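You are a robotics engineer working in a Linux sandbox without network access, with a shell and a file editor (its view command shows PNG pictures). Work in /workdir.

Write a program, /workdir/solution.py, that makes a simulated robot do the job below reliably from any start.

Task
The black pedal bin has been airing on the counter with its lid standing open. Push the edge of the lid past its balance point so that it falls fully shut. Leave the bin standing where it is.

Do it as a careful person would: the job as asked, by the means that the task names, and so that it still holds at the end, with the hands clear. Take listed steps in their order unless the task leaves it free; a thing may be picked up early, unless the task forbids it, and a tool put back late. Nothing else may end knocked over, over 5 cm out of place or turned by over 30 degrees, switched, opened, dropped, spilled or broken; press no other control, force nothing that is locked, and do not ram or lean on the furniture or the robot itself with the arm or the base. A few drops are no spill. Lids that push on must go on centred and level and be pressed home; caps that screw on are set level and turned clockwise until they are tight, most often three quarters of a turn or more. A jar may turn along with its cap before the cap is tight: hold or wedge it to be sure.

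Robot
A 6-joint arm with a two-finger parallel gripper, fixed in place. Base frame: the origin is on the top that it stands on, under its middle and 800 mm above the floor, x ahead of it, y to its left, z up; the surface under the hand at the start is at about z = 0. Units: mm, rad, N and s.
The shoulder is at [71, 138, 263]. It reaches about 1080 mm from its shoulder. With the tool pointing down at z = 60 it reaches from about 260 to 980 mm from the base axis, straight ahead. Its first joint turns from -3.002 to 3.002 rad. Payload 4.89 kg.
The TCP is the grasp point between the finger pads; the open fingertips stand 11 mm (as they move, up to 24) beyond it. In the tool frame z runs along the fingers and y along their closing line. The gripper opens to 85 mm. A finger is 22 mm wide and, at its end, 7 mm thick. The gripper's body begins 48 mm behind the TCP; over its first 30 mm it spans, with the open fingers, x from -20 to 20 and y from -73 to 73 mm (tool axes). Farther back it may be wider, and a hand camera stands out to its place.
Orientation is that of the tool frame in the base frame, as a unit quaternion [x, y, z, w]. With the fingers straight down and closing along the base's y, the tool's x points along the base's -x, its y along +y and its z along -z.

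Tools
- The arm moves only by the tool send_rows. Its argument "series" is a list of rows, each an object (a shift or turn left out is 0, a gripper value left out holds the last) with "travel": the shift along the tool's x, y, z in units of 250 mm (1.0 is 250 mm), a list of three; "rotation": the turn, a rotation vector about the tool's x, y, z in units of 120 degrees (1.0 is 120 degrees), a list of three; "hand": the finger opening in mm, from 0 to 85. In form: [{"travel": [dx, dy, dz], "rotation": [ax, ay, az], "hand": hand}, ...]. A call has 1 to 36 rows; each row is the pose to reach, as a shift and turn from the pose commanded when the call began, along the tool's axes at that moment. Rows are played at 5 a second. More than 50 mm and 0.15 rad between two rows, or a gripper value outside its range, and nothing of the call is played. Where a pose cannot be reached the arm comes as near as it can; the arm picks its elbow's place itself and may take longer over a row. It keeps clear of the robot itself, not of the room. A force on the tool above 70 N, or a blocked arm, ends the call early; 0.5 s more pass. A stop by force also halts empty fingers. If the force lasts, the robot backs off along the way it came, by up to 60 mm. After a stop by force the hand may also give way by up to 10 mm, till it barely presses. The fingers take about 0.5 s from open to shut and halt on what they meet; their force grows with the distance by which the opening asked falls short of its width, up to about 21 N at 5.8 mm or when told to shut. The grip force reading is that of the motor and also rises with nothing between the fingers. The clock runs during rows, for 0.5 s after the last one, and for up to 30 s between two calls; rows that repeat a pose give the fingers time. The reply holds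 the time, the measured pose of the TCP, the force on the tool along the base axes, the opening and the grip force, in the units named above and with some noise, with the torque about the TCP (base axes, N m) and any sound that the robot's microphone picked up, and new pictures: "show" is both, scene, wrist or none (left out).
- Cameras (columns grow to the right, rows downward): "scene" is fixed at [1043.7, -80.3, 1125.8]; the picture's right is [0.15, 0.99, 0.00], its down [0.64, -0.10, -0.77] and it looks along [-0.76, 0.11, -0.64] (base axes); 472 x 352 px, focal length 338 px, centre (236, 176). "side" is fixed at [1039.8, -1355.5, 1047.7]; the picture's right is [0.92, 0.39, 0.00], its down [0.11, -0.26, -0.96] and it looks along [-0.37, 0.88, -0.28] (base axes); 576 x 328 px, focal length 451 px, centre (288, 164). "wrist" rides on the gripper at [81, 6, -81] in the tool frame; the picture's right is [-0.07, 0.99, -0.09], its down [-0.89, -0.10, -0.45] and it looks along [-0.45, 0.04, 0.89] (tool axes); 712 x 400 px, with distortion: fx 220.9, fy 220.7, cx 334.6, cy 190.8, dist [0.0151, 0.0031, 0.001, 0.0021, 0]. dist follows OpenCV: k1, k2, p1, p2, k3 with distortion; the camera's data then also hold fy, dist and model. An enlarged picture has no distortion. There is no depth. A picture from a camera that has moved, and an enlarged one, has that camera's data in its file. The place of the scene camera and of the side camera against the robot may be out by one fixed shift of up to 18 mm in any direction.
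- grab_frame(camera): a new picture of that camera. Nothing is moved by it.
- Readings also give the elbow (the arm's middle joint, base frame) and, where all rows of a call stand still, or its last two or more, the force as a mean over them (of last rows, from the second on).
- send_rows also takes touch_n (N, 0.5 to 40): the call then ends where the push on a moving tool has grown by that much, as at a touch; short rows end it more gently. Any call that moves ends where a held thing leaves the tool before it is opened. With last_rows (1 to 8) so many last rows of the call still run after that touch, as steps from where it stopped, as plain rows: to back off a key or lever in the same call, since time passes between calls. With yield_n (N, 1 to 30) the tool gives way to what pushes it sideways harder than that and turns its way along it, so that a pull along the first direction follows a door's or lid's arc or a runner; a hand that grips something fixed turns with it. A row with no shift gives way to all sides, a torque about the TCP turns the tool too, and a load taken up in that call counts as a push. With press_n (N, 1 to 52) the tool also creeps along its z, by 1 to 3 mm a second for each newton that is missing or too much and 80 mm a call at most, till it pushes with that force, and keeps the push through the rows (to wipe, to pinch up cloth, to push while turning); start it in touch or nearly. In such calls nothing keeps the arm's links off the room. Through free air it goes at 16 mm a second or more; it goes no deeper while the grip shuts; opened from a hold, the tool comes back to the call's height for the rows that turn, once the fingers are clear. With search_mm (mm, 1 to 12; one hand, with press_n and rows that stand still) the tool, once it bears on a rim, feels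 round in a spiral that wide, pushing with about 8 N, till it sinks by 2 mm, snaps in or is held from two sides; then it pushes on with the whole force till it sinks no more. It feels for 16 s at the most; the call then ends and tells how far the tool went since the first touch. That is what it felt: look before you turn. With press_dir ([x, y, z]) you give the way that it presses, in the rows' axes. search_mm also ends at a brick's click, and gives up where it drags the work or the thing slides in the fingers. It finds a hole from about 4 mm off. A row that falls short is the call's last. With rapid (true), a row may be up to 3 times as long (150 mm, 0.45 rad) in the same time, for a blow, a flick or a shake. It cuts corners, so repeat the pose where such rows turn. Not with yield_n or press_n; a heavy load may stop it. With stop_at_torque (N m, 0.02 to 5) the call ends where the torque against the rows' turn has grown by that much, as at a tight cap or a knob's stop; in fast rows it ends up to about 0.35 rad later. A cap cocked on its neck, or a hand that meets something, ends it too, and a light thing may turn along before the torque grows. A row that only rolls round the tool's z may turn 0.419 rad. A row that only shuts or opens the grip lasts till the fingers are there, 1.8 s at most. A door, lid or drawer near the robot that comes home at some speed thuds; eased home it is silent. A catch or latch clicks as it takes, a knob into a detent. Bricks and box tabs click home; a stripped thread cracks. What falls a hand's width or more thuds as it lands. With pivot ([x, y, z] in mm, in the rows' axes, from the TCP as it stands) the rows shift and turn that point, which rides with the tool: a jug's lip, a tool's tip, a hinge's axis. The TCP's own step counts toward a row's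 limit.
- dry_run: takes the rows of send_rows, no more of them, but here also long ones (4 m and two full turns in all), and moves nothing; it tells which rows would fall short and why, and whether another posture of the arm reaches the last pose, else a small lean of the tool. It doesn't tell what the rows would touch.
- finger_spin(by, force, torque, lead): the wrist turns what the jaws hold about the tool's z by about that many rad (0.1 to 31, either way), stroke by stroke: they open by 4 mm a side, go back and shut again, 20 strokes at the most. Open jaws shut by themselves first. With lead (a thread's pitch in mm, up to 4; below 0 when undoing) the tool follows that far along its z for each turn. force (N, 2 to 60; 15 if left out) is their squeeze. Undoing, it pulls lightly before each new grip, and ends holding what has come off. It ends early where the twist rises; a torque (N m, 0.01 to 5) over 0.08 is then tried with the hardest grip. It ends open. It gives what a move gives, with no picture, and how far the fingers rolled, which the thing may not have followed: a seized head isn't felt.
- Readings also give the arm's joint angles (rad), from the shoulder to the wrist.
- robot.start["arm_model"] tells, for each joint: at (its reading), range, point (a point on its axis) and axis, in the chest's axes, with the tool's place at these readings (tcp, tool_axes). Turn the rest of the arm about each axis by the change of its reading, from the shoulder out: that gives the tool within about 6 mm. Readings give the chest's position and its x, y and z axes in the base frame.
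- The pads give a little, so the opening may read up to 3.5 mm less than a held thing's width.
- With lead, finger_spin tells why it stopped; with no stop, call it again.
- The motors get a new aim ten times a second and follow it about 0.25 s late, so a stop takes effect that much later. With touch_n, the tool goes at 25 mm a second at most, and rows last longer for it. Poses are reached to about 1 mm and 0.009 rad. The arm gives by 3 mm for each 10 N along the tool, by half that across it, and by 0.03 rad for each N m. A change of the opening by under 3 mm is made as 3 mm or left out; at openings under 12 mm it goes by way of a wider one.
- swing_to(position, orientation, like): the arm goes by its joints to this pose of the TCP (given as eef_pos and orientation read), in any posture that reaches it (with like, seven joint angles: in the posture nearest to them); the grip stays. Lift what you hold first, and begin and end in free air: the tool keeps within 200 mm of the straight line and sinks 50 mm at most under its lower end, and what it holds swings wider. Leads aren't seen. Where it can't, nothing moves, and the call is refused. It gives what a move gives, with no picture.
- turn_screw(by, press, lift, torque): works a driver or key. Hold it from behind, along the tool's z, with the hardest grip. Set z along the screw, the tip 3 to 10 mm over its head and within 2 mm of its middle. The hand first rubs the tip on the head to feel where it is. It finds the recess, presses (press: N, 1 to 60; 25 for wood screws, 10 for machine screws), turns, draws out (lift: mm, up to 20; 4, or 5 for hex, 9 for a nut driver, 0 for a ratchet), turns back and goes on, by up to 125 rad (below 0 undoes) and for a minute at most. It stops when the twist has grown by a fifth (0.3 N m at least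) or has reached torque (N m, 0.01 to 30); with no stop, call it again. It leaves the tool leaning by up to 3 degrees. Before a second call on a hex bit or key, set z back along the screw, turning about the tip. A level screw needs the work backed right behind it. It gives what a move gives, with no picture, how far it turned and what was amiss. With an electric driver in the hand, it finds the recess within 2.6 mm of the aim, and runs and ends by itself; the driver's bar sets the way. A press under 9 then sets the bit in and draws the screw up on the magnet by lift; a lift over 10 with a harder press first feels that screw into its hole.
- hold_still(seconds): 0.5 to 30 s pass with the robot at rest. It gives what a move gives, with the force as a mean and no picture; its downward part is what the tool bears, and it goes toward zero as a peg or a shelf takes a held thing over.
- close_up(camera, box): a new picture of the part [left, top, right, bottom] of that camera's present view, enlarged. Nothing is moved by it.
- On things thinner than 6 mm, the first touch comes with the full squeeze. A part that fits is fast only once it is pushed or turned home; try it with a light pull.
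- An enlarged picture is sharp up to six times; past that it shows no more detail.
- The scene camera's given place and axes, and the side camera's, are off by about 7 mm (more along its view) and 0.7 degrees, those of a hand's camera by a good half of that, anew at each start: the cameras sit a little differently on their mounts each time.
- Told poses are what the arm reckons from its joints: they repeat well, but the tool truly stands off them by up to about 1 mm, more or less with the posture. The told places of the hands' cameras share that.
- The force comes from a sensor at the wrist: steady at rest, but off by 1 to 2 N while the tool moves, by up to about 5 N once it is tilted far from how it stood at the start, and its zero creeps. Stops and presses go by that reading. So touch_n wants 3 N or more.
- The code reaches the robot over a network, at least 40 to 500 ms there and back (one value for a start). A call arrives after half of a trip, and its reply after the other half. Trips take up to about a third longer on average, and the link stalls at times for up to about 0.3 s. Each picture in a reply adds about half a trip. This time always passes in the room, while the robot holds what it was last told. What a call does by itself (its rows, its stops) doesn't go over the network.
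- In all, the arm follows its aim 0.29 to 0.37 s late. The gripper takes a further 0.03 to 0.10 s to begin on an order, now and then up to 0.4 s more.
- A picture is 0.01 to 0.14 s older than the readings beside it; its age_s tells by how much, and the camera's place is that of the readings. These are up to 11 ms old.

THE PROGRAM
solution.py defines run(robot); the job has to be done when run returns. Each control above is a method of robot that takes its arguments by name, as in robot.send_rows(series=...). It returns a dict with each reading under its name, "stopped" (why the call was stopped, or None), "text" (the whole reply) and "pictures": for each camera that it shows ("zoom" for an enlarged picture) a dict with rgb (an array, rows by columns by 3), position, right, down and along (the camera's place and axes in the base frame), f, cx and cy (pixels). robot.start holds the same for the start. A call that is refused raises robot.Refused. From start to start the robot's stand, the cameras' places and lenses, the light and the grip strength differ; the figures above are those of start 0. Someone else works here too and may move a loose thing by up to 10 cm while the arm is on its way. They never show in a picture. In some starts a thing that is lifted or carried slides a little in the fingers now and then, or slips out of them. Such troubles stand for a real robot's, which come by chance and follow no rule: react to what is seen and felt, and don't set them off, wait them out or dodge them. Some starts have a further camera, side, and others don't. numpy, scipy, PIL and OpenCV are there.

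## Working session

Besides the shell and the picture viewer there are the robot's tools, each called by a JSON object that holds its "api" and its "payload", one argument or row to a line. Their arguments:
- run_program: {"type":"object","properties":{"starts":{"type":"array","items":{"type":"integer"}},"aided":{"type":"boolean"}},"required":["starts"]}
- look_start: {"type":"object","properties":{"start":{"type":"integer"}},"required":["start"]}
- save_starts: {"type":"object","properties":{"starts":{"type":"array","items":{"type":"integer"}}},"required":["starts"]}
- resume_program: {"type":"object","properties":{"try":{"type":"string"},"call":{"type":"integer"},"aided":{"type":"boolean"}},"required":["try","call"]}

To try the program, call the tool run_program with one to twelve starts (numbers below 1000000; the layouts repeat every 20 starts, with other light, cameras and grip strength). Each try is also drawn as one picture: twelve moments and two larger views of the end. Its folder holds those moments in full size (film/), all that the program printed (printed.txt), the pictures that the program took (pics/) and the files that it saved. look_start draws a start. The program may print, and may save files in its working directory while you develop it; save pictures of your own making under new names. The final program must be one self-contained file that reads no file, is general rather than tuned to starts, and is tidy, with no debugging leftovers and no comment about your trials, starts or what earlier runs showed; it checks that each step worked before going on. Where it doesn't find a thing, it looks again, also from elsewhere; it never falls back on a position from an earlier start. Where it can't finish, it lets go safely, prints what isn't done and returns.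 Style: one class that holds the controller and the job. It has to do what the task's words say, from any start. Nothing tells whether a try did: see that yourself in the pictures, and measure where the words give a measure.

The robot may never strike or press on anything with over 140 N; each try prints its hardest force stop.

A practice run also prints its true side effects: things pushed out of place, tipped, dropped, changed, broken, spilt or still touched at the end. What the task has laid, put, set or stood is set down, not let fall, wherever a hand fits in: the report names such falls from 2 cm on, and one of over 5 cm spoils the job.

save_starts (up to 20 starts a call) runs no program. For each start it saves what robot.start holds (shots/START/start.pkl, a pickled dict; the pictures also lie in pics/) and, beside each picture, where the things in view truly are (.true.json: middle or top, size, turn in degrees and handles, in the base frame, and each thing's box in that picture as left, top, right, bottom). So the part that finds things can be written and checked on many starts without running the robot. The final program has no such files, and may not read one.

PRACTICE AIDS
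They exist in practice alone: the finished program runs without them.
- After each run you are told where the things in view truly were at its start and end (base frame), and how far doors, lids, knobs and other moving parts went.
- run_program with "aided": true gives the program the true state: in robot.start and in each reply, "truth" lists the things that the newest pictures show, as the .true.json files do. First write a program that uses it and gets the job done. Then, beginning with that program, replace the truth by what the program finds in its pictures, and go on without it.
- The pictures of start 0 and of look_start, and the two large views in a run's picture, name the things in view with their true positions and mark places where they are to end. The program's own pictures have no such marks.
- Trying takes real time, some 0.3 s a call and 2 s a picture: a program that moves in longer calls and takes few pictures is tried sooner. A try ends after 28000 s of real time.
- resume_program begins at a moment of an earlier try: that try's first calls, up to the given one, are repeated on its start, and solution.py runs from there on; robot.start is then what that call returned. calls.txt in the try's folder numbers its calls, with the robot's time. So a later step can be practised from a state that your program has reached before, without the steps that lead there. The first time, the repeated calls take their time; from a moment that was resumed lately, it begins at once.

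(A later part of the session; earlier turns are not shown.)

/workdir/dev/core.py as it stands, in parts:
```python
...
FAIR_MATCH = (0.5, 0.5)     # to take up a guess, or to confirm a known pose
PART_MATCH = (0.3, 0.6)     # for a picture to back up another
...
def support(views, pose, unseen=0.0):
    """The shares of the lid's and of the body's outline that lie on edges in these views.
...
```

```bash
cd /workdir && cat dev/core.py
```

```text
"""Shut the lid of the pedal bin by tipping its top edge past the balance point.

The bin is found by fitting its outline to the edges in the pictures. The shut
fingers then reach behind the lid's top edge and nudge it towards the bin's
mouth until it falls. Units: mm, rad, N and s.
"""
from itertools import product
from types import SimpleNamespace

import cv2
import numpy as np
from scipy.ndimage import map_coordinates
from scipy.optimize import least_squares
from scipy.spatial.transform import Rotation

UP = np.array([0.0, 0.0, 1.0])


def unit(v):
    return v / np.maximum(np.linalg.norm(v, axis=-1, keepdims=True), 1e-9)


def turn(rotation_vector):
    return cv2.Rodrigues(np.array(rotation_vector, float))[0]


def turn_between(frame, other):
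    """Rotation vector that takes one frame to the other, in the first one's axes."""
    return Rotation.from_matrix(frame.T @ other).as_rotvec()


def bearing(v):
    return np.arctan2(v[..., 1], v[..., 0])


def ring(radius, height, count=48):
    angles = np.arange(count) * 2 * np.pi / count
    return np.c_[radius * np.cos(angles), radius * np.sin(angles), np.full(count, height)]


def grid(across, upward, step):
    """Shifts that fill a box round the origin."""
    spans = [np.arange(-size, size + 1, step) for size in (across, across, upward)]
    return np.array(list(product(*spans)), float)


# ---------------------------------------------------------------- the bin's shape
# The bin's frame has its origin on the body's axis at the height of the hinge and
# x pointing away from the hinge. The lid is given as it lies when shut.
# A bin pose is [x, y, z, heading, lid angle, scale].
HEADING, LID_ANGLE, SCALE = 3, 4, 5
ON_COUNTER = [0, 1, HEADING, LID_ANGLE]     # what may change once the bin is measured
IN_SPACE = [0, 1, 2, HEADING, LID_ANGLE]
HINGE = 125.5           # from the body's axis back to the hinge
LID_LENGTH = 269.0      # from the hinge to the end of the tab
TAB_THICKNESS = 8.0
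DOME_HEIGHT = 25.0
MOUTH = ring(115.8, -3.0)
UNDERSIDE = ring(124.7, 0.0)
PARTS = {
    "body": np.r_[ring(121.7, -3.0), ring(120.0, -280.0)],
    "lid": np.r_[UNDERSIDE, ring(122.7, 10.8), ring(100.0, 23.0), ring(60.0, DOME_HEIGHT)],
    "tab": np.array(list(product((110.0, LID_LENGTH - HINGE), (-35.0, 35.0),
                                 (2.0, TAB_THICKNESS)))),
    "mouth": MOUTH,
}
HIDDEN_BY = {"body": ("lid", "tab"), "lid": ("body", "tab"),
             "tab": ("body", "lid"), "mouth": ("lid", "tab")}

# ---------------------------------------------------------------- seeing
MOUTH_HEIGHTS = np.arange(295.0, 400.0, 20.0)   # where the search looks for the mouth
EDGE_DIRECTIONS = 16
SIZE_SPREAD = 0.02
FIXED_CAMERA_SPREAD = np.array([12.0, 12.0, 15.0, 0.012, 0.012, 0.012])
WRIST_CAMERA_SPREAD = np.array([3.0, 3.0, 4.0, 0.006, 0.006, 0.006])
# Shares of the lid's and of the body's outline that have to lie on edges:
CLEAR_MATCH = (0.62, 0.62)  # to trust one picture alone
FAIR_MATCH = (0.5, 0.5)     # to take up a guess, or to confirm a known pose
PART_MATCH = (0.3, 0.6)     # for a picture to back up another
MIN_OUTLINE = 40        # fewest visible outline points that a part is judged by
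IN_VIEW = 60.0          # a bin further than this from where the hand aims needs a new look
SHUT = np.radians(4.0)  # the lid's angle cannot be told from zero below this

# ---------------------------------------------------------------- the robot
FINGERTIP = np.array([-11.0, 0.0, 22.0])    # pushing corner of the shut fingers, tool frame
HAND_BALLS = np.array([                     # x, y, z and radius, tool frame
    [0, 0, 16, 16], [0, 0, -5, 22], [0, 0, -30, 28], [0, 35, -38, 24], [0, -35, -38, 24],
    [0, 55, -60, 24], [0, -55, -60, 24], [0, 0, -75, 42], [0, 0, -130, 50]], float)
LINK_RADIUS = 65.0
JOINT_MARGIN = np.array([0.1, 0.1, 0.0, 0.35, 0.2, 0.2, 0.1])
ROW_SHIFT, ROW_TURN, ROWS_PER_CALL = 35.0, 0.12, 36
TUCKED_REACH = 350.0    # the hand's distance from the first joint when drawn in

# ---------------------------------------------------------------- the push
OVERLAP = 28.0          # how far the fingertips reach down behind the lid's edge
GAP = 28.0              # room between fingers and lid on the way in
HOVER = 40.0            # fingertips over the lid's edge before they go in
CLEARANCE = 90.0        # the TCP's least height over the lid while the arm travels
EASE_OUT = 0.07         # the fingertips leave the hinge by this much per mm pushed
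PUSH_TO = np.radians(72.0)          # the fingertips' last angle about the hinge
PUSH_FURTHER = np.radians(15.0)     # added each time that the lid stays up
# The hand slopes over the bin, away from whatever is behind the lid. Where the lid shuts
# away from the robot it stays back instead, so that the low shoulder sweeps less far.
SLOPE_OVER, SLOPE_BACK = np.radians(15.0), np.radians(-8.0)
TOUCH_N = 5.0
ATTEMPTS = 6


def place(pose, points, on_lid):
    """Points of the bin in the base frame; those on the lid turn with it."""
    angle = pose[LID_ANGLE] * on_lid
    cos, sin = np.cos(angle), np.sin(angle)
    along, across, above = points[:, 0] + HINGE, points[:, 1], points[:, 2]
    turned = np.c_[along * cos - above * sin - HINGE, across, along * sin + above * cos]
    return pose[:3] + pose[SCALE] * turned @ turn(UP * pose[HEADING]).T


def lid_top(pose):
    """The greatest height that the lid reaches on its swing."""
    return pose[2] + LID_LENGTH * pose[SCALE]


def edge_maps(grey):
    """For each direction, how plainly the picture gets lighter that way near each pixel."""
    down, right = np.gradient(np.log(cv2.GaussianBlur(grey, (0, 0), 0.8) + 15.0))
    strength = np.tanh((np.hypot(right, down) / 0.05) ** 2)
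    direction = np.arctan2(down, right)
    maps = []
    for k in range(EDGE_DIRECTIONS):
        agreement = np.maximum(np.cos(direction - 2 * np.pi * k / EDGE_DIRECTIONS), 0.0) ** 12
        spread = cv2.dilate(np.float32(strength * agreement), np.ones((3, 3)))
        maps.append(cv2.GaussianBlur(spread, (0, 0), 0.8))
    return np.pad(np.array(maps)[:, 1:-1, 1:-1], ((0, 0), (1, 1), (1, 1)))


def make_view(camera, picture, balls):
    """A picture freed of distortion, with its camera and the robot's bulk at that time.

    error is the fitted shift and turn of the camera on its mount, in its own axes.
    """
    lens = np.array([[picture["f"], 0.0, picture["cx"] - 0.5],
                     [0.0, picture.get("fy", picture["f"]), picture["cy"] - 0.5],
                     [0.0, 0.0, 1.0]])
    grey = np.asarray(picture["rgb"], np.float32).mean(axis=2)
    if picture.get("dist") is not None:
        maps = cv2.initUndistortRectifyMap(lens, np.array(picture["dist"], float), None,
                                           lens, grey.shape[::-1], cv2.CV_32FC1)
        grey = cv2.remap(grey, *maps, cv2.INTER_LINEAR, borderMode=cv2.BORDER_REPLICATE)
    grey = cv2.GaussianBlur(grey, (0, 0), 0.6)
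    return SimpleNamespace(
        camera=camera, grey=grey, edges=edge_maps(grey), size=np.array(grey.shape[::-1]),
        focal=lens.diagonal()[:2], centre=lens[:2, 2], position=np.array(picture["position"]),
        axes=np.array([picture["right"], picture["down"], picture["along"]]),
        balls=balls, error=np.zeros(6))


def project(view, points, error=None):
    error = view.error if error is None else error
    local = ((points - view.position) @ view.axes.T - error[:3]) @ turn(error[3:])
    return local[..., :2] / np.maximum(local[..., 2:], 20.0) * view.focal + view.centre


def edge_score(view, pixels, normals):
    columns, rows = np.moveaxis(np.clip(np.rint(pixels), 0, view.size - 1).astype(int), -1, 0)
    directions = np.rint(bearing(normals) * EDGE_DIRECTIONS / (2 * np.pi)).astype(int)
    return view.edges[directions % EDGE_DIRECTIONS, rows, columns]


def ring_score(view, rings):
    """How well each of these circles in space encloses something dark."""
    pixels = project(view, rings)
    normals = (np.roll(pixels, -1, axis=1) - np.roll(pixels, 1, axis=1))[..., ::-1] * (1, -1)
    outward = np.sum(normals * (pixels - pixels.mean(axis=1, keepdims=True)), axis=2)
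    return edge_score(view, pixels, normals * np.sign(outward)[..., None]).mean(axis=1)


def behind_robot(view, points):
    rays = points - view.position
    centres = view.balls[:, :3] - view.position
    depth = unit(rays) @ centres.T
    grazed = np.sum(centres ** 2, axis=1) - depth ** 2 < view.balls[:, 3] ** 2
    return np.any(grazed & (depth > 0) & (depth < np.linalg.norm(rays, axis=1)[:, None]), axis=1)


def outline(view, pose):
    """Points along the bin's visible contours, with their pixels and outward normals."""
    corners, hulls = {}, {}
    for name, points in PARTS.items():
        pixels = np.float32(project(view, place(pose, points, name in ("lid", "tab"))))
        order = cv2.convexHull(pixels, returnPoints=False)[:, 0]
        corners[name], hulls[name] = points[order], pixels[order]
    pieces = []
    for name, hull in hulls.items():
        sides = np.roll(hull, -1, axis=0) - hull
        spans = np.roll(corners[name], -1, axis=0) - corners[name]
        run_length = np.r_[0.0, np.cumsum(np.linalg.norm(sides, axis=1))]
        stops = np.interp(np.arange(1.0, run_length[-1] - 1.0, 3.0), run_length,
                          np.arange(len(run_length)))
        side, share = stops.astype(int), stops[:, None] % 1.0
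        points = corners[name][side] + spans[side] * share
        on_lid = np.full(len(side), name in ("lid", "tab"))
        placed = place(pose, points, on_lid)
        pixels = project(view, placed)
        seen = np.all((pixels > 4) & (pixels < view.size - 5), axis=1)
        seen &= ~behind_robot(view, placed)
        if name == "body":      # only its upright sides: the rim may be lighter than the room
            seen &= spans[side, 2] != 0.0
        for other in HIDDEN_BY[name]:
            seen &= np.array([cv2.pointPolygonTest(hulls[other], pixel, True) < -1.5
                              for pixel in pixels.tolist()], bool)
        normals = unit(sides[side, ::-1] * (1, -1))
        pieces.append([values[seen] for values in (points, on_lid, pixels, normals)])
    points, on_lid, pixels, normals = (np.concatenate(values) for values in zip(*pieces))
    return SimpleNamespace(points=points, on_lid=on_lid, pixels=pixels, normals=normals)


def match_outline(view, pose, reach):
    """The outline, with the offset in pixels to the best dark-to-light edge across it."""
    line = outline(view, pose)
    steps = np.arange(-reach - 0.5, reach + 0.51, 0.25)
    samples = line.pixels[:, None] + line.normals[:, None] * steps[:, None]
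    profile = map_coordinates(view.grey, [samples[..., 1], samples[..., 0]], mode="nearest")
    rise, steps = profile[:, 4:] - profile[:, :-4], steps[2:-2]
    best = np.argmax(rise * np.exp(-0.5 * (steps / reach) ** 2), axis=1)
    each = np.arange(len(best))
    line.offset = steps[best]
    line.found = ((rise[each, best] > 1.0 + 0.04 * profile[each, best])
                  & (np.abs(line.offset) < reach))
    return line


def support(views, pose, unseen=0.0):
    """The shares of the lid's and of the body's outline that lie on edges in these views.

    Where little of a part is visible, the points that it lacks count as unseen says.
    """
    hits, counts = np.zeros(2), np.zeros(2)
    for view in views:
        line = match_outline(view, pose, 2.5)
        on_edge = (line.found & (np.abs(line.offset) <= 1.5)
                   & (edge_score(view, line.pixels, line.normals) > 0.2))
        parts = np.array([line.on_lid, ~line.on_lid])
        hits += np.sum(parts & on_edge, axis=1)
        counts += np.sum(parts, axis=1)
    lacking = np.maximum(MIN_OUTLINE - counts, 0.0)
    return (hits + unseen * lacking) / (counts + lacking)


def evidence(view, pose, shifts):
    """For each shift of the bin, the outline that lies on edges less the one that doesn't."""
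    line = outline(view, pose)
    pixels = project(view, place(pose, line.points, line.on_lid) + shifts[..., None, :])
    return np.sum(edge_score(view, pixels, line.normals) - 0.45, axis=-1)


def fit(views, pose, free=None):
    """Pull the outline onto the edges of these views by the free entries of the pose.

    If none are named, the whole pose and the cameras' errors are fitted.
    """
    errors = {view.camera: view.error for view in views}
    spread = np.concatenate([WRIST_CAMERA_SPREAD if camera == "wrist" else FIXED_CAMERA_SPREAD
                             for camera in errors])
    values = np.concatenate([pose, *errors.values()])
    units = np.r_[10.0, 10.0, 10.0, 0.05, 0.05, SIZE_SPREAD, spread]
    free = np.arange(len(values)) if free is None else free

    def unpack(step):
        stepped = values.copy()
        stepped[free] += step * units[free]
        return stepped, dict(zip(errors, stepped[6:].reshape(-1, 6)))

    def misfit(step, lines):
        stepped, trial_errors = unpack(step)
        terms = [0.1 * (stepped[:6] - pose) / units[:6],
                 [(stepped[SCALE] - 1.0) / SIZE_SPREAD], stepped[6:] / spread]
        for view, line in zip(views, lines):
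            pixels = project(view, place(stepped, line.points, line.on_lid),
                             trial_errors[view.camera])
            miss = np.sum((pixels - line.pixels) * line.normals, axis=1) - line.offset
            miss = miss[line.found]
            terms.append(np.sign(miss) * 0.6 * np.sqrt(np.log1p((miss / 0.6) ** 2)))
        return np.concatenate(terms)

    for reach in (5.0, 4.0, 3.0, 2.0, 2.0):
        lines = [match_outline(view, values, reach) for view in views]
        values, errors = unpack(least_squares(misfit, np.zeros(len(free)), args=(lines,),
                                              max_nfev=12).x)
        for view in views:
            view.error = errors[view.camera]
    return values[:6]


def mouth_candidates(view, count=6):
    """Dark round openings in the picture, each as its places at the heights searched."""
    rows, columns = np.nonzero(view.grey[::2, ::2] < np.percentile(view.grey, 50))
    pixels = 2.0 * np.c_[columns, rows]
    rays = np.c_[(pixels - view.centre) / view.focal, np.ones(len(pixels))] @ view.axes
    pixels, rays = pixels[rays[:, 2] < -0.1], rays[rays[:, 2] < -0.1]
    eye = view.position
    places = np.array([eye + rays * (height - eye[2]) / rays[:, 2:] for height in MOUTH_HEIGHTS])
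    score = np.max([ring_score(view, level[:, None] + MOUTH[::2]) for level in places], axis=0)
    candidates = []
    while len(candidates) < count and np.any(score > 0.3):
        best = np.argmax(score)
        candidates.append(places[:, best])
        score[np.linalg.norm(pixels - pixels[best], axis=1) < 7.0] = 0.0
    return candidates


def search_view(view):
    """The pose of the open bin from one picture, or None."""
    stances = np.array([[0.0, 0.0, 0.0, heading, angle, 1.0]
                        for heading in np.radians(np.arange(0, 360, 4))
< truncated lines 316-356 >
...ef lid_angle(views, pose):
    """The angle of the lid of a bin that stands near this pose, or None if it isn't seen."""
    shifts, guesses = grid(120, 0, 5), []
    for angle in np.radians(np.arange(0, 100, 5)):
        guess = pose.copy()
        guess[LID_ANGLE] = angle
        total = sum(evidence(view, guess, shifts) for view in views)
        guess[:3] += shifts[np.argmax(total)]
        guesses.append((total.max(), guess))
    found = fit(views, max(guesses, key=lambda guess: guess[0])[1], ON_COUNTER)
    return found[LID_ANGLE] if support(views, found)[0] >= FAIR_MATCH[0] else None


def push_path(pose, frame, end_angle):
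    """TCP places for a hand in this frame: over the lid, behind its edge, along the push.

    The fingertips spiral away from the hinge, so that they never bear down on the bin.
    """
    front = turn(UP * pose[HEADING])[:, 0]
    hinge = pose[:3] - front * HINGE * pose[SCALE]
    fingers = frame[:, 2]
    slope = np.clip(pose[LID_ANGLE] - np.arctan2(-fingers[2], -fingers @ front), 0.0, 0.85)
    along = LID_LENGTH * pose[SCALE] - OVERLAP
    behind = max(DOME_HEIGHT, TAB_THICKNESS + OVERLAP * np.tan(slope))
    radius, lag = np.hypot(along, behind), np.arctan2(behind, along)
    touch_angle = pose[LID_ANGLE] + lag
    run_up = GAP / np.cos(slope + lag + EASE_OUT)
    angles = np.linspace(touch_angle + run_up / radius, end_angle, 10)[:, None]
    radii = radius * (1.0 + EASE_OUT * (touch_angle - angles))
    tips = hinge + radii * (front * np.cos(angles) + UP * np.sin(angles))
    over = tips[0] + fingers * (lid_top(pose) + HOVER - tips[0, 2]) / fingers[2]
    return np.vstack([over, tips]) - frame @ FINGERTIP


class BinCloser:
    """The controller and the job. A step that cannot be done raises RuntimeError."""

    def __init__(self, robot):
        self.robot = robot
        self.state = robot.start
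        model = robot.start["arm_model"]
        chest = np.array(robot.start["chest position"])
        chest_axes = np.array(robot.start["chest axes"])
        self.model = SimpleNamespace(
            joints=np.array(model["at"]), limits=np.array(model["range"]).T,
            points=chest + np.array(model["point"]) @ chest_axes,
            axes=np.array(model["axis"]) @ chest_axes,
            tcp=chest + np.array(model["tcp"]) @ chest_axes, frame=self.frame)
        self.base = self.model.points[0] * (1.0, 1.0, 0.0)
        self.travel_height = MOUTH_HEIGHTS[-1] + LID_LENGTH + CLEARANCE
        self.bin = None     # the bin's pose as last measured
        self.views = []     # the views that it was measured in

    # ------------------------------------------------------------ kinematics
    @property
    def tcp(self):
        return np.array(self.state["eef_pos"])

    @property
    def frame(self):
        return Rotation.from_quat(self.state["orientation"]).as_matrix()

    @property
    def joints(self):
        return np.array(self.state["joint angles"])

    def forward(self, joints):
        """The TCP, the tool's frame, and each joint's place and axis."""
        rotation, shift, points, axes = np.eye(3), np.zeros(3), [], []
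        for point, axis, angle in zip(self.model.points, self.model.axes,
                                      joints - self.model.joints):
            points.append(rotation @ point + shift)
            axes.append(rotation @ axis)
            rotation = rotation @ turn(axis * angle)
            shift = points[-1] - rotation @ point
        return (rotation @ self.model.tcp + shift, rotation @ self.model.frame,
                np.array(points), np.array(axes))

    def inverse(self, tcp, frame):
        """Joint angles for a pose, in the present posture and clear of the limits, or None."""
        low, high = self.model.limits[0] + JOINT_MARGIN, self.model.limits[1] - JOINT_MARGIN
        joints = self.joints
        joints[0] += bearing(tcp - self.base) - bearing(self.tcp - self.base)
        for _ in range(30):
            joints = np.clip(joints, low, high)
            at, held, points, axes = self.forward(joints)
            miss = np.r_[tcp - at, 300.0 * (frame[:, 2] - held[:, 2])]
            if np.linalg.norm(miss) < 0.5:
                roll = joints[-1] + turn_between(held, frame)[2]
                joints[-1] = (roll + np.pi) % (2 * np.pi) - np.pi
                return joints if low[-1] <= joints[-1] <= high[-1] else None
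            rates = np.c_[np.cross(axes, at - points), 300.0 * np.cross(axes, held[:, 2])]
            step = np.linalg.solve(rates @ rates.T + 100.0 * np.eye(len(joints)), rates @ miss)
            joints = joints + step / max(1.0, np.abs(step).max() / 0.4)
        return None

    def balls(self):
        """Balls that cover the arm and the hand as they stand."""
        base, shoulder, _, elbow, *wrist = self.forward(self.joints)[2]
        chain = [base, shoulder, elbow + shoulder - base, elbow, *wrist]
        arm = np.vstack([np.linspace(a, b, 8) for a, b in zip(chain, chain[1:])])
        hand = self.tcp + HAND_BALLS[:, :3] @ self.frame.T
        return np.r_[np.c_[arm, np.full(len(arm), LINK_RADIUS)], np.c_[hand, HAND_BALLS[:, 3]]]

    # ------------------------------------------------------------ moving
    def follow(self, poses, **guard):
        """Move through (TCP, frame) poses with shut fingers; tell whether the hand arrived."""
        steps, (at, held) = [], (self.tcp, self.frame)
        for tcp, frame in poses:
            twist = turn_between(held, frame)
            count = 1 + int(max(np.linalg.norm(tcp - at) / ROW_SHIFT,
                                np.linalg.norm(twist) / ROW_TURN))
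            steps += [(at + (tcp - at) * share, held @ turn(twist * share))
                      for share in np.arange(1, count + 1) / count]
            at, held = tcp, frame
        steps += [steps[-1]] * 2    # lets the arm settle before a picture
        for first in range(0, len(steps), ROWS_PER_CALL):
            rows = [{"travel": ((tcp - self.tcp) @ self.frame / 250.0).tolist(),
                     "rotation": (turn_between(self.frame, frame) / np.radians(120)).tolist(),
                     "hand": 0.0} for tcp, frame in steps[first:first + ROWS_PER_CALL]]
            self.state = self.robot.send_rows(series=rows, **guard)
            if self.state["stopped"]:
                return False
        return np.linalg.norm(self.tcp - at) < 8.0

    def slide(self, places, **guard):
        """Move through TCP places without turning the hand."""
        return self.follow([(tcp, self.frame) for tcp in places], **guard)

    def swing(self, tcp, frame):
        """Go to a pose in free air by the joints, so that none of them meets its limit."""
        start, goal = self.joints, self.inverse(tcp, frame)
        if goal is None:
            raise RuntimeError("the arm cannot reach a place that it needs")
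        count = 4 + int(np.abs(goal - start).max() / 0.07)
        shares = (1.0 - np.cos(np.pi * np.arange(1, count) / count)) / 2.0
        poses = [self.forward(start + (goal - start) * share)[:2] for share in shares]
        if not self.follow(poses + [(tcp, frame)]):
            raise RuntimeError(f"the arm did not get through ({self.state['stopped']})")

    def rise(self):
        """Lift a low hand straight up past the lid's height, then draw it in."""
        if self.tcp[2] > self.travel_height - HOVER:
            return
        outward = (self.tcp - self.base) * (1.0, 1.0, 0.0)
        tucked = unit(outward) * min(np.linalg.norm(outward), TUCKED_REACH)
        places = self.base + np.linspace(outward, tucked, 6) + UP * self.travel_height
        places = [tcp for tcp in places if self.inverse(tcp, self.frame) is not None]
        if not places or not self.slide(places):
            raise RuntimeError("the hand could not be lifted clear")

    # ------------------------------------------------------------ looking
    def look(self, camera):
        picture = self.robot.grab_frame(camera=camera)["pictures"][camera]
        return make_view(camera, picture, self.balls())

    def look_again(self, known):
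        """A new view from the camera of a known one, with the error fitted there."""
        view = self.look(known.camera)
        view.error = known.error
        return view

    def cameras(self):
        return [camera for camera in ("scene", "side", "wrist")
                if camera in self.robot.start["pictures"]]

    def measure(self, views=None):
        """Find the open bin afresh; tell whether it was seen."""
        pose, views = find_open_bin(views or [self.look(camera) for camera in self.cameras()])
        if pose is not None:
            self.bin, self.views = pose, views
            self.travel_height = lid_top(pose) + CLEARANCE
        return pose is not None

    def bin_unchanged(self):
        """Whether what the fixed cameras see past the arm still fits the measured bin."""
        views = [self.look_again(known) for known in self.views if known.camera != "wrist"]
        return all(support(views, self.bin, unseen=1.0) >= FAIR_MATCH)

    def lid_is_shut(self):
        """Look whether the lid lies flat; a lid that doesn't gets time and a second look."""
        for _ in range(2):
            angle = lid_angle([self.look_again(known) for known in self.views], self.bin)
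            if angle is not None and abs(angle) < SHUT:
                return True
            self.state = self.robot.hold_still(seconds=1.0)
        return False

    def look_around(self):
        """Look for the bin with the arm drawn in, as it stood at first and to both sides."""
        self.rise()
        leaning = turn([0.0, -0.6, 0.0]) @ np.diag([-1.0, 1.0, -1.0])
        offset = (self.model.tcp - self.base) @ self.model.axes[1]
        for side in (0.0, 0.4, -0.4):
            facing = turn(UP * (self.model.joints[0] + side))
            self.swing(self.base + facing @ (TUCKED_REACH, offset, self.travel_height),
                       facing @ leaning)
            if self.measure():
                return
        raise RuntimeError("no open pedal bin was found")

    # ------------------------------------------------------------ planning
    def choose_frame(self, end_angle):
        """The hand's frame, as near to the wanted slope as reaching the whole push allows.

        The flat side of the fingers lies along the lid's edge, with the camera behind
        the lid, where the falling lid cannot meet it. The hand leans out from the robot
        for reach, but little to the side, so that the wrist stays on the way to the bin.
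        """
        front, hinge_axis, _ = turn(UP * self.bin[HEADING]).T
        facing = turn(UP * bearing(self.bin[:3] - front * HINGE - self.base))
        wanted = SLOPE_BACK if front @ facing[:, 0] > 0.4 else SLOPE_OVER
        options = []
        for lean, aside, roll in product(np.radians(np.arange(0, 76, 5)),
                                         np.radians(np.arange(-15, 16, 5)),
                                         np.radians((0, -15, 15))):
            fingers = facing @ turn([0.0, -lean, 0.0]) @ turn([aside, 0.0, 0.0]) @ -UP
            back = unit(np.cross(hinge_axis, fingers))
            frame = np.c_[back, np.cross(fingers, back), fingers] @ turn(UP * roll)
            slope = np.arctan2(-fingers @ front, -fingers[2])
            cost = abs(slope - wanted) + 0.5 * np.arccos(-fingers[2]) + 4.0 * abs(roll)
            options.append((cost, frame))
        for _, frame in sorted(options, key=lambda option: option[0]):
            path = push_path(self.bin, frame, end_angle)
            if (all(self.inverse(tcp, frame) is not None for tcp in path[[0, 1, 5, -1]])
                    and self.viewpoint(frame) is not None):
                return frame
        raise RuntimeError("the lid's edge is out of reach")

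    def viewpoint(self, frame, ahead=0.0):
        """A TCP place from which the wrist camera sees the bin beside the fingers, or None."""
        middle = place(self.bin, np.array([[ahead - 0.6 * HINGE, 0.0, HINGE]]), False)[0]
        for distance in np.arange(440.0, 200.0, -20.0):
            tcp = middle - frame[:, 2] * distance
            tcp[2] = max(tcp[2], self.travel_height)
            if self.inverse(tcp, frame) is not None:
                return tcp
        return None

    # ------------------------------------------------------------ the job
    def survey(self, end_angle):
        """Measure the bin from close by, and from other spots if it is hidden or has moved."""
        self.rise()
        for ahead in (0.0, 40.0, 80.0):
            frame, expected = self.choose_frame(end_angle), self.bin
            spot = self.viewpoint(frame, ahead)
            if spot is None:
                continue
            self.swing(spot, frame)
            if not self.measure():
                self.look_around()
            elif (any(view.camera == "wrist" for view in self.views)
                  and np.linalg.norm((self.bin - expected)[:2]) < IN_VIEW):
                return

    def tip_lid(self, end_angle):
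        """Reach behind the lid's edge, push it over and back off; tell whether it was pushed."""
        frame = self.choose_frame(end_angle)
        over, behind, *arc = push_path(self.bin, frame, end_angle)
        home = self.viewpoint(frame)
        self.swing(home, frame)
        try:
            ready = all(self.follow([(tcp, frame)], touch_n=TOUCH_N) and self.bin_unchanged()
                        for tcp in (over, behind))
            if ready and self.follow([(tcp, frame) for tcp in arc], touch_n=TOUCH_N):
                self.state = self.robot.hold_still(seconds=1.0)
        finally:
            self.back_off()
        if not self.follow([(home, frame)]):
            raise RuntimeError("the hand could not be drawn back")
        return ready

    def back_off(self):
        """Draw the fingers out along their length and away from the lid's back."""
        lift = self.travel_height - HOVER / 2 - self.tcp[2]
        if lift > 0.0:
            way = 0.2 * self.frame[:, 0] - self.frame[:, 2]
            self.slide([self.tcp + way * lift / way[2]])

    def shut_lid(self):
        pictures = self.robot.start["pictures"]
        if not self.measure([make_view(camera, pictures[camera], self.balls())
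                             for camera in self.cameras()]):
            self.look_around()
        end_angle = PUSH_TO
        for _ in range(ATTEMPTS):
            self.survey(end_angle)
            if self.tip_lid(end_angle):
                if self.lid_is_shut():
                    return
                end_angle = max(end_angle - PUSH_FURTHER, 2 * PUSH_FURTHER)
        raise RuntimeError("the lid did not fall")

    def run(self):
        try:
            self.shut_lid()
            print("Done: the lid has fallen shut and the hand is clear.")
        except (RuntimeError, self.robot.Refused) as reason:
            print(f"Not done: the bin's lid was not seen to be shut, as {reason}.")


def run(robot):
    BinCloser(robot).run()
```

```bash
cd /workdir && cat dev/suffix.py && cat dev/clear.py && ls; ls runs 2>/dev/null | tail
```

```text
import pickle
class Spy:
    def __init__(s, r):
        s.r=r; s.start=r.start; s.Refused=r.Refused; s.log=[('start',r.start)]; s.T=None; s.note(r.start)
    def note(s,rep):
        for L in rep.get('truth') or []:
            if 'bin' in L['name'] and 'pivot' in L:
                d=unit(np.cross(UP,L['axis'])); T=np.r_[L['pivot']+d*125.5,np.arctan2(d[1],d[0]),np.radians(L['now']),1]
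                if s.T is not None and np.any(T!=s.T): print('   TRUE',L['pivot'],L['axis'],L['now'])
                s.T=T
    def __getattr__(s,name):
        def call(**kw):
            rep=getattr(s.r,name)(**kw); s.log.append((name,rep))
            s.log[-1][1]['_kw']=kw
            if 'eef_pos' in rep and (VERB or rep['stopped']):
                print(name[:4],len(kw.get('series',[])),rep['time_s'],rep['eef_pos'],'F',rep['force'],rep['stopped'] or '',[l for l in rep['text'].split('chest axes')[1].split('\n')[1:]] or '')
            s.note(rep); return rep
        return call
def _tab(p): return place(p,np.array([[LID_LENGTH-HINGE,0,4.]]),True)[0]
def _err(p,t):
    if p is None: return 'NONE'
    if t is None: return f'{np.round(p[:3])} {np.round(np.degrees(p[3:5]),1)} s{p[5]:.3f}'
    return f"err {np.round((_tab(p)-_tab(t))@turn(UP*t[3])).astype(int)} y{np.degrees((p[3]-t[3]+np.pi)%(2*np.pi)-np.pi):.1f} a{np.degrees(p[4]-t[4]):.1f} s{p[5]:.3f}"
_fit=fit
def fit(views,pose,free=None):
    p=_fit(views,pose,free)
    if free is ON_COUNTER: print(f'  SHUTFIT {np.degrees(p[4]):.1f}',np.round(support(views,p),2))
    return p
class Dev(BinCloser):
    def measure(s,*a):
        ok=super().measure(*a)
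        if VERB or not a: print('  MEASURE',ok,_err(s.bin,s.robot.T),*[f'{v.camera[:2]}{np.round(support([v],s.bin),2)}' for v in s.views])
        return ok
    def bin_unchanged(s):
        ok=super().bin_unchanged()
        if not ok: print('  CHANGED')
        return ok
    def follow(s,poses,**g):
        if SPLIT and g and len(poses)>3:
            for p in poses:
                if not super().follow([p],**g): return False
                s.robot.grab_frame(camera='scene')
            return True
        return super().follow(poses,**g)
def run(robot):
    spy=Spy(robot)
    try: Dev(spy).run()
    finally: pickle.dump(spy.log,open('log.pkl','wb'))
SPLIT=False
VERB=False
import sys;sys.path.insert(0,'dev')
from evalstart import *
PX={0:((393,137),(470,222)),1:((655,72),(930,34)),2:((1174,93),(1405,95)),3:((1598,100),(1836,75)),4:((253,441),(470,451)),5:((722,458),(942,450)),6:((1158,447),(1390,431)),7:((1652,422),(1885,444)),8:((315,790),(470,845)),9:((715,770),(942,792)),10:((1313,820),(1414,880)),11:((1733,776),(1885,805)),12:((230,83),(470,98)),13:((727,88),(942,122)),14:((1115,116),(1310,73)),15:((1772,93),(1885,170)),16:((190,455),(391,436)),17:((640,450),(802,391)),18:((1133,449),(1360,433)),19:((1788,463),(1885,540))}
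def shelf(i):
    p=pickle.load(open(f'shots/{i}/start.pkl','rb'))['pictures']['scene'];o=[]
    for u,v in PX[i]:
        r=p['along']+p['right']*(u%472-p['cx'])/p['f']+p['down']*(v%352-p['cy'])/p['f'];o.append(p['position']+r*(656-p['position'][2])/r[2])
    t=unit(o[1]-o[0]);return o[0],t,np.cross(UP,t)
class Sim(BinCloser):
    def follow(s,poses,**g):
        at,held=s.tcp,s.frame
        for tcp,fr in poses:
            tw=turn_between(held,fr);n=1+int(np.linalg.norm(tcp-at)/30)
            for k in range(1,n+1):
                p=at+(tcp-at)*k/n;F=held@turn(tw*k/n)
                m=JOINT_MARGIN.copy();JOINT_MARGIN[:]=0;q=s.inverse(p,F);JOINT_MARGIN[:]=m
                if q is None: s.bad+=1;q=s.joints
                s.state={'eef_pos':p,'orientation':Rotation.from_matrix(F).as_quat(),'joint angles':q,'stopped':None}
                s.B.append((s.phase,np.r_[s.balls(),[[*(p+F@(90,0,-90)),35]],[[*(p+F@(-65,0,-130)),35]]]))
            at,held=tcp,fr
        return True
    def measure(s,v=None): s.bin=s.T;s.views=[SimpleNamespace(camera='wrist')];s.travel_height=lid_top(s.T)+CLEARANCE;return True
    def bin_unchanged(s): s.phase+=1;return True
def check(s,T,o,t,n):
    r=SimpleNamespace(start=s);c=Sim(r);r.hold_still=lambda **k:c.state;c.T=T;c.B=[];c.bad=0;c.phase=0
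    c.measure();c.survey(PUSH_TO);c.tip_lid(PUSH_TO)
    B=np.vstack([b for _,b in c.B]);L=np.c_[(B[:,:3]-o)@t,(B[:,:3]-o)@n,B[:,2]]
    ds=(np.linalg.norm(L-np.clip(L,(0,0,540),(720,200,800)),axis=1)-B[:,3]).min(); dw=(170-L[:,1]-B[:,3]).min()
    lid=place(T,np.r_[PARTS['lid'],PARTS['tab'],[[143.5,0,8]]],True);dl=[]
    for ph in (0,1):
        A=np.vstack([b for p,b in c.B if p==ph]);dl.append(round((np.linalg.norm(A[:,None,:3]-lid,axis=2)-A[:,3:]).min()))
    b=c.B[0][1];d0=(170-(b[:,:3]-o)@n-b[:,3]).min()
    return round(ds),f'{dw:.0f}/{d0:.0f}',*dl,c.bad
if __name__=='__main__':
  for i in range(int(sys.argv[1]),20,2):
    o,t,n=shelf(i);T=truepose(json.load(open(f'shots/{i}/pics/000_scene.true.json'))['things'])
    print(i,[check(pickle.load(open(f'shots/{i+b}/start.pkl','rb')),T,o,t,n) for b in (0,20,5040)],flush=True)
dev
pics
runs
shots
solution.py
start0
006_start114
006_start117
007_start100
007_start105
007_start110
007_start113
007_start115
007_start116
007_start118
007_start39
```

```bash
cd /workdir && sed -n 310,360p dev/core.py
```

```text
def search_view(view):
    """The pose of the open bin from one picture, or None."""
    stances = np.array([[0.0, 0.0, 0.0, heading, angle, 1.0]
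                        for heading in np.radians(np.arange(0, 360, 4))
                        for angle in np.radians((45, 60, 70, 80, 86, 90, 94, 99))])
    lids = np.array([place(stance, UNDERSIDE, True) for stance in stances])
    guesses = []
    for places in mouth_candidates(view):
        scores = np.array([ring_score(view, lids + at) + ring_score(view, MOUTH[None] + at)
                           for at in places])
        level, stance = np.unravel_index(np.argmax(scores), scores.shape)
        guesses.append((scores.max(), np.r_[places[level], stances[stance, 3:]]))
    guesses.sort(key=lambda guess: -guess[0])
    poses = [fit([view], pose, IN_SPACE) for _, pose in guesses[:3]]
    poses = [pose for pose in poses if all(support([view], pose) >= FAIR_MATCH)]
    return max(poses, key=lambda pose: evidence(view, pose, np.zeros(3)), default=None)


def find_open_bin(views):
    """The pose of the open bin and the views that agree on it, or None and no views."""
    shifts = grid(54, 54, 6)
    for first in views:
        for view in views:
            view.error = np.zeros(6)
        pose = search_view(first)
        if pose is None:
            continue
        agreeing = [first]
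        for view in views:
            if view is not first:
                shift = shifts[np.argmax(evidence(view, pose, shifts))]
                own = fit([view], np.r_[pose[:3] + shift, pose[3:]], IN_SPACE)
                if all(support([view], own) >= PART_MATCH):
                    view.error = np.r_[view.axes @ (pose - own)[:3], 0.0, 0.0, 0.0]
                    agreeing.append(view)
        fitted = 0
        while agreeing and len(agreeing) != fitted:     # fit anew if a view drops out
            pose, fitted = fit(agreeing, pose), len(agreeing)
            agreeing = [view for view in agreeing if all(support([view], pose) >= PART_MATCH)]
        if len(agreeing) > 1 or all(support(agreeing, pose) >= CLEAR_MATCH):
            return pose, agreeing
    return None, []


def lid_angle(views, pose):
    """The angle of the lid of a bin that stands near this pose, or None if it isn't seen."""
    shifts, guesses = grid(120, 0, 5), []
    for angle in np.radians(np.arange(0, 100, 5)):
        guess = pose.copy()
        guess[LID_ANGLE] = angle
```

```bash
cd /workdir && python3 - <<'E'
s=open('dev/core.py').read()
s=s.replace("return all(support(views, self.bin, unseen=1.0) >= FAIR_MATCH)","return all(support(views, self.bin, unseen=1.0) >= PART_MATCH)")
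s=s.replace("FAIR_MATCH = (0.5, 0.5)     # to take up a guess, or to confirm a known pose","FAIR_MATCH = (0.5, 0.5)     # to take up a guess")
s=s.replace("PART_MATCH = (0.3, 0.6)     # for a picture to back up another","PART_MATCH = (0.3, 0.6)     # for a picture to back up a pose known from another")
open('dev/core.py','w').write(s)
E
export OMP_NUM_THREADS=1; echo 0 1 | xargs -n1 -P2 python3 dev/clear.py | sort -n
```

```text
0 [(227, '362/384', 62, 27, 0), (222, '362/369', 29, 27, 0), (222, '362/370', 29, 27, 0)]
1 [(163, '333/408', 46, 7, 0), (143, '42/42', 46, 7, 0), (163, '333/367', 46, 7, 0)]
2 [(144, '312/312', 40, 19, 0), (144, '314/389', 40, 19, 0), (144, '314/388', 40, 19, 0)]
3 [(159, '329/405', 41, 10, 0), (159, '329/370', 41, 10, 0), (159, '310/362', 41, 10, 0)]
4 [(137, '307/419', 39, 23, 0), (137, '293/293', 39, 23, 0), (137, '307/403', 39, 23, 0)]
5 [(119, '268/268', 49, 21, 0), (119, '273/273', 49, 21, 0), (119, '289/403', 49, 21, 0)]
6 [(122, '276/276', 43, 18, 0), (122, '292/356', 43, 18, 0), (122, '292/406', 43, 18, 0)]
7 [(138, '308/448', 42, 20, 0), (138, '308/355', 42, 20, 0), (138, '308/400', 42, 20, 0)]
8 [(240, '382/420', 49, 27, 0), (240, '382/430', 49, 27, 0), (240, '382/398', 49, 27, 0)]
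9 [(188, '317/317', 53, 27, 0), (117, '65/65', 53, 27, 0), (188, '357/370', 53, 27, 0)]
10 [(139, '299/299', 42, 21, 0), (100, '46/46', 42, 21, 0), (139, '309/387', 42, 21, 0)]
11 [(203, '373/690', 46, 18, 0), (203, '373/591', 46, 18, 0), (203, '373/509', 46, 18, 0)]
12 [(136, '62/62', 48, 8, 0), (136, '306/342', 48, 8, 0), (136, '62/62', 48, 8, 0)]
13 [(77, '40/40', 42, 20, 0), (80, '250/361', 42, 20, 0), (80, '250/309', 42, 20, 0)]
14 [(171, '304/317', 43, 20, 0), (208, '362/391', 43, 20, 0), (135, '213/213', 43, 20, 0)]
15 [(173, '343/389', 41, 23, 0), (173, '343/402', 41, 23, 0), (173, '343/427', 41, 23, 0)]
16 [(152, '322/435', 46, 23, 0), (152, '322/434', 46, 23, 0), (152, '66/66', 46, 23, 0)]
17 [(160, '330/378', 43, 14, 0), (160, '304/338', 43, 14, 0), (160, '196/196', 43, 14, 0)]
18 [(240, '397/452', 45, 21, 0), (240, '410/496', 45, 21, 0), (240, '409/455', 45, 21, 0)]
19 [(162, '330/365', 51, 27, 0), (90, '21/21', 51, 27, 0), (90, '21/21', 51, 27, 0)]
```

```bash
cd /workdir && cat dev/core.py dev/suffix.py > solution.py
```

```text
(no output)
```

{"api": "run_program", "payload": {
  "starts": [0,20,100,8,29,119],
  "aided": true
}}

```text
start 0: the program ran to its end; ended at 36 s after 18 calls; force stops 0; side effects: none; picture: runs/008_start0/film.png
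truly, at the start (base frame, mm): pedal bin lid middle [426.0, 74.0, 474.0], turned to 94.0 degrees (shut 0.0, open 94.0); suji canister lid middle [501.0, 524.0, 785.0], turned -38.0 degrees; suji canister middle [501.0, 524.0, 725.0], turned -38.0 degrees; besan canister lid middle [635.0, 505.0, 770.0], turned 11.0 degrees; besan canister middle [635.0, 505.0, 717.0], turned 11.0 degrees
truly, at the end (base frame, mm): pedal bin lid middle [544.0, -17.0, 363.0], turned to -0.0 degrees (shut 0.0, open 94.0)
truly, parts that move: pedal bin lid turns from 0 (shut) to 94 (open) degrees: 94 at the start, -0 to 94 on the way, -0 at the end
  MEASURE True err [ 6  5 -5] y0.1 a-0.1 s1.006 sc[0.74 0.89] si[0.96 0.9 ] wr[0.58 0.97]
   TRUE [444.0, 60.0, 349.0] [-0.61, -0.79, 0.0] -0.0
  SHUTFIT 0.7 [0.89 0.9 ]
Done: the lid has fallen shut and the hand is clear.

start 20: the program ran to its end; ended at 45 s after 19 calls; force stops 0; side effects: none; picture: runs/008_start20/film.png
truly, at the start (base frame, mm): pedal bin lid middle [426.0, 74.0, 474.0], turned to 94.0 degrees (shut 0.0, open 94.0); steel spatula middle [157.0, 243.0, 220.0], turned 97.0 degrees
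truly, at the end (base frame, mm): pedal bin lid middle [544.0, -17.0, 363.0], turned to -0.0 degrees (shut 0.0, open 94.0)
truly, parts that move: pedal bin lid turns from 0 (shut) to 94 (open) degrees: 94 at the start, -0 to 94 on the way, -0 at the end
  MEASURE True err [1 1 2] y0.4 a0.0 s1.002 sc[0.85 0.84] si[0.92 0.92] wr[0.6 1. ]
   TRUE [444.0, 60.0, 349.0] [-0.61, -0.79, 0.0] 47.8
   TRUE [444.0, 60.0, 349.0] [-0.61, -0.79, 0.0] -0.0
  SHUTFIT 0.1 [0.81 0.92]
Done: the lid has fallen shut and the hand is clear.

start 100: the program ran to its end; ended at 36 s after 18 calls; force stops 0; side effects: none; picture: runs/008_start100/film.png
truly, at the start (base frame, mm): pedal bin lid middle [426.0, 74.0, 474.0], turned to 94.0 degrees (shut 0.0, open 94.0); suji canister lid middle [501.0, 524.0, 785.0], turned -38.0 degrees; suji canister middle [501.0, 524.0, 725.0], turned -38.0 degrees; besan canister lid middle [635.0, 505.0, 770.0], turned 11.0 degrees; besan canister middle [635.0, 505.0, 717.0], turned 11.0 degrees
truly, at the end (base frame, mm): pedal bin lid middle [544.0, -17.0, 363.0], turned to -0.0 degrees (shut 0.0, open 94.0)
truly, parts that move: pedal bin lid turns from 0 (shut) to 94 (open) degrees: 94 at the start, -0 to 94 on the way, -0 at the end
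  MEASURE True err [0 1 6] y0.2 a-0.2 s0.998 sc[0.67 0.95] si[0.9  0.88] wr[0.56 1.  ]
   TRUE [444.0, 60.0, 349.0] [-0.61, -0.79, 0.0] 53.7
   TRUE [444.0, 60.0, 349.0] [-0.61, -0.79, 0.0] -0.0
  SHUTFIT 0.4 [0.87 0.86]
Done: the lid has fallen shut and the hand is clear.

start 8: the program ran to its end; ended at 34 s after 18 calls; force stops 0; side effects: none; picture: runs/008_start8/film.png
truly, at the start (base frame, mm): pedal bin lid middle [480.0, -332.0, 468.0], turned to 89.0 degrees (shut 0.0, open 94.0)
truly, at the end (base frame, mm): pedal bin lid middle [508.0, -467.0, 356.0], turned to -0.0 degrees (shut 0.0, open 94.0)
truly, parts that move: pedal bin lid turns from 0 (shut) to 94 (open) degrees: 89 at the start, -0 to 89 on the way, -0 at the end
  MEASURE True err [ 1 -2  8] y-0.1 a-0.5 s0.998 sc[0.86 0.83] si[0.89 0.9 ] wr[0.81 1.  ]
   TRUE [483.0, -344.0, 341.0] [-0.98, -0.2, 0.0] 55.3
   TRUE [483.0, -344.0, 341.0] [-0.98, -0.2, 0.0] -0.0
  SHUTFIT -0.3 [0.69 0.91]
Done: the lid has fallen shut and the hand is clear.

start 29: the program ran to its end; ended at 43 s after 19 calls; force stops 0; side effects: none; picture: runs/008_start29/film.png
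truly, at the start (base frame, mm): pedal bin lid middle [549.0, -409.0, 467.0], turned to 94.0 degrees (shut 0.0, open 94.0); kadai pan middle [490.0, 55.0, 190.0], turned -47.0 degrees; steel spatula middle [424.0, -104.0, 214.0], turned 54.0 degrees
truly, at the end (base frame, mm): pedal bin lid middle [538.0, -558.0, 357.0], turned to -0.0 degrees (shut 0.0, open 94.0)
truly, parts that move: pedal bin lid turns from 0 (shut) to 94 (open) degrees: 94 at the start, -0 to 94 on the way, -0 at the end
  MEASURE True err [-3  3  1] y-0.0 a0.0 s1.009 sc[0.68 0.85] si[1.   0.93] wr[0.68 1.  ]
   TRUE [547.0, -432.0, 342.0] [-1.0, 0.08, 0.0] 45.7
   TRUE [547.0, -432.0, 342.0] [-1.0, 0.08, 0.0] -0.0
  SHUTFIT 1.0 [0.83 0.9 ]
Done: the lid has fallen shut and the hand is clear.

start 119: the program ran to its end; ended at 38 s after 19 calls; force stops 0; side effects: none; picture: runs/008_start119/film.png
truly, at the start (base frame, mm): pedal bin lid middle [536.0, -359.0, 471.0], turned to 89.7 degrees (shut 0.0, open 94.0)
truly, at the end (base frame, mm): pedal bin lid middle [517.0, -497.0, 359.0], turned to -0.0 degrees (shut 0.0, open 94.0)
truly, parts that move: pedal bin lid turns from 0 (shut) to 94 (open) degrees: 89.7 at the start, -0 to 89.7 on the way, -0 at the end
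  MEASURE True err [2 4 1] y0.4 a-0.3 s1.002 sc[0.92 0.84] si[0.93 0.96] wr[0.8 1. ]
   TRUE [534.0, -372.0, 345.0] [-0.99, 0.14, 0.0] 42.1
   TRUE [534.0, -372.0, 345.0] [-0.99, 0.14, 0.0] -0.0
  SHUTFIT -0.2 [0.7  0.89]
Done: the lid has fallen shut and the hand is clear.
```

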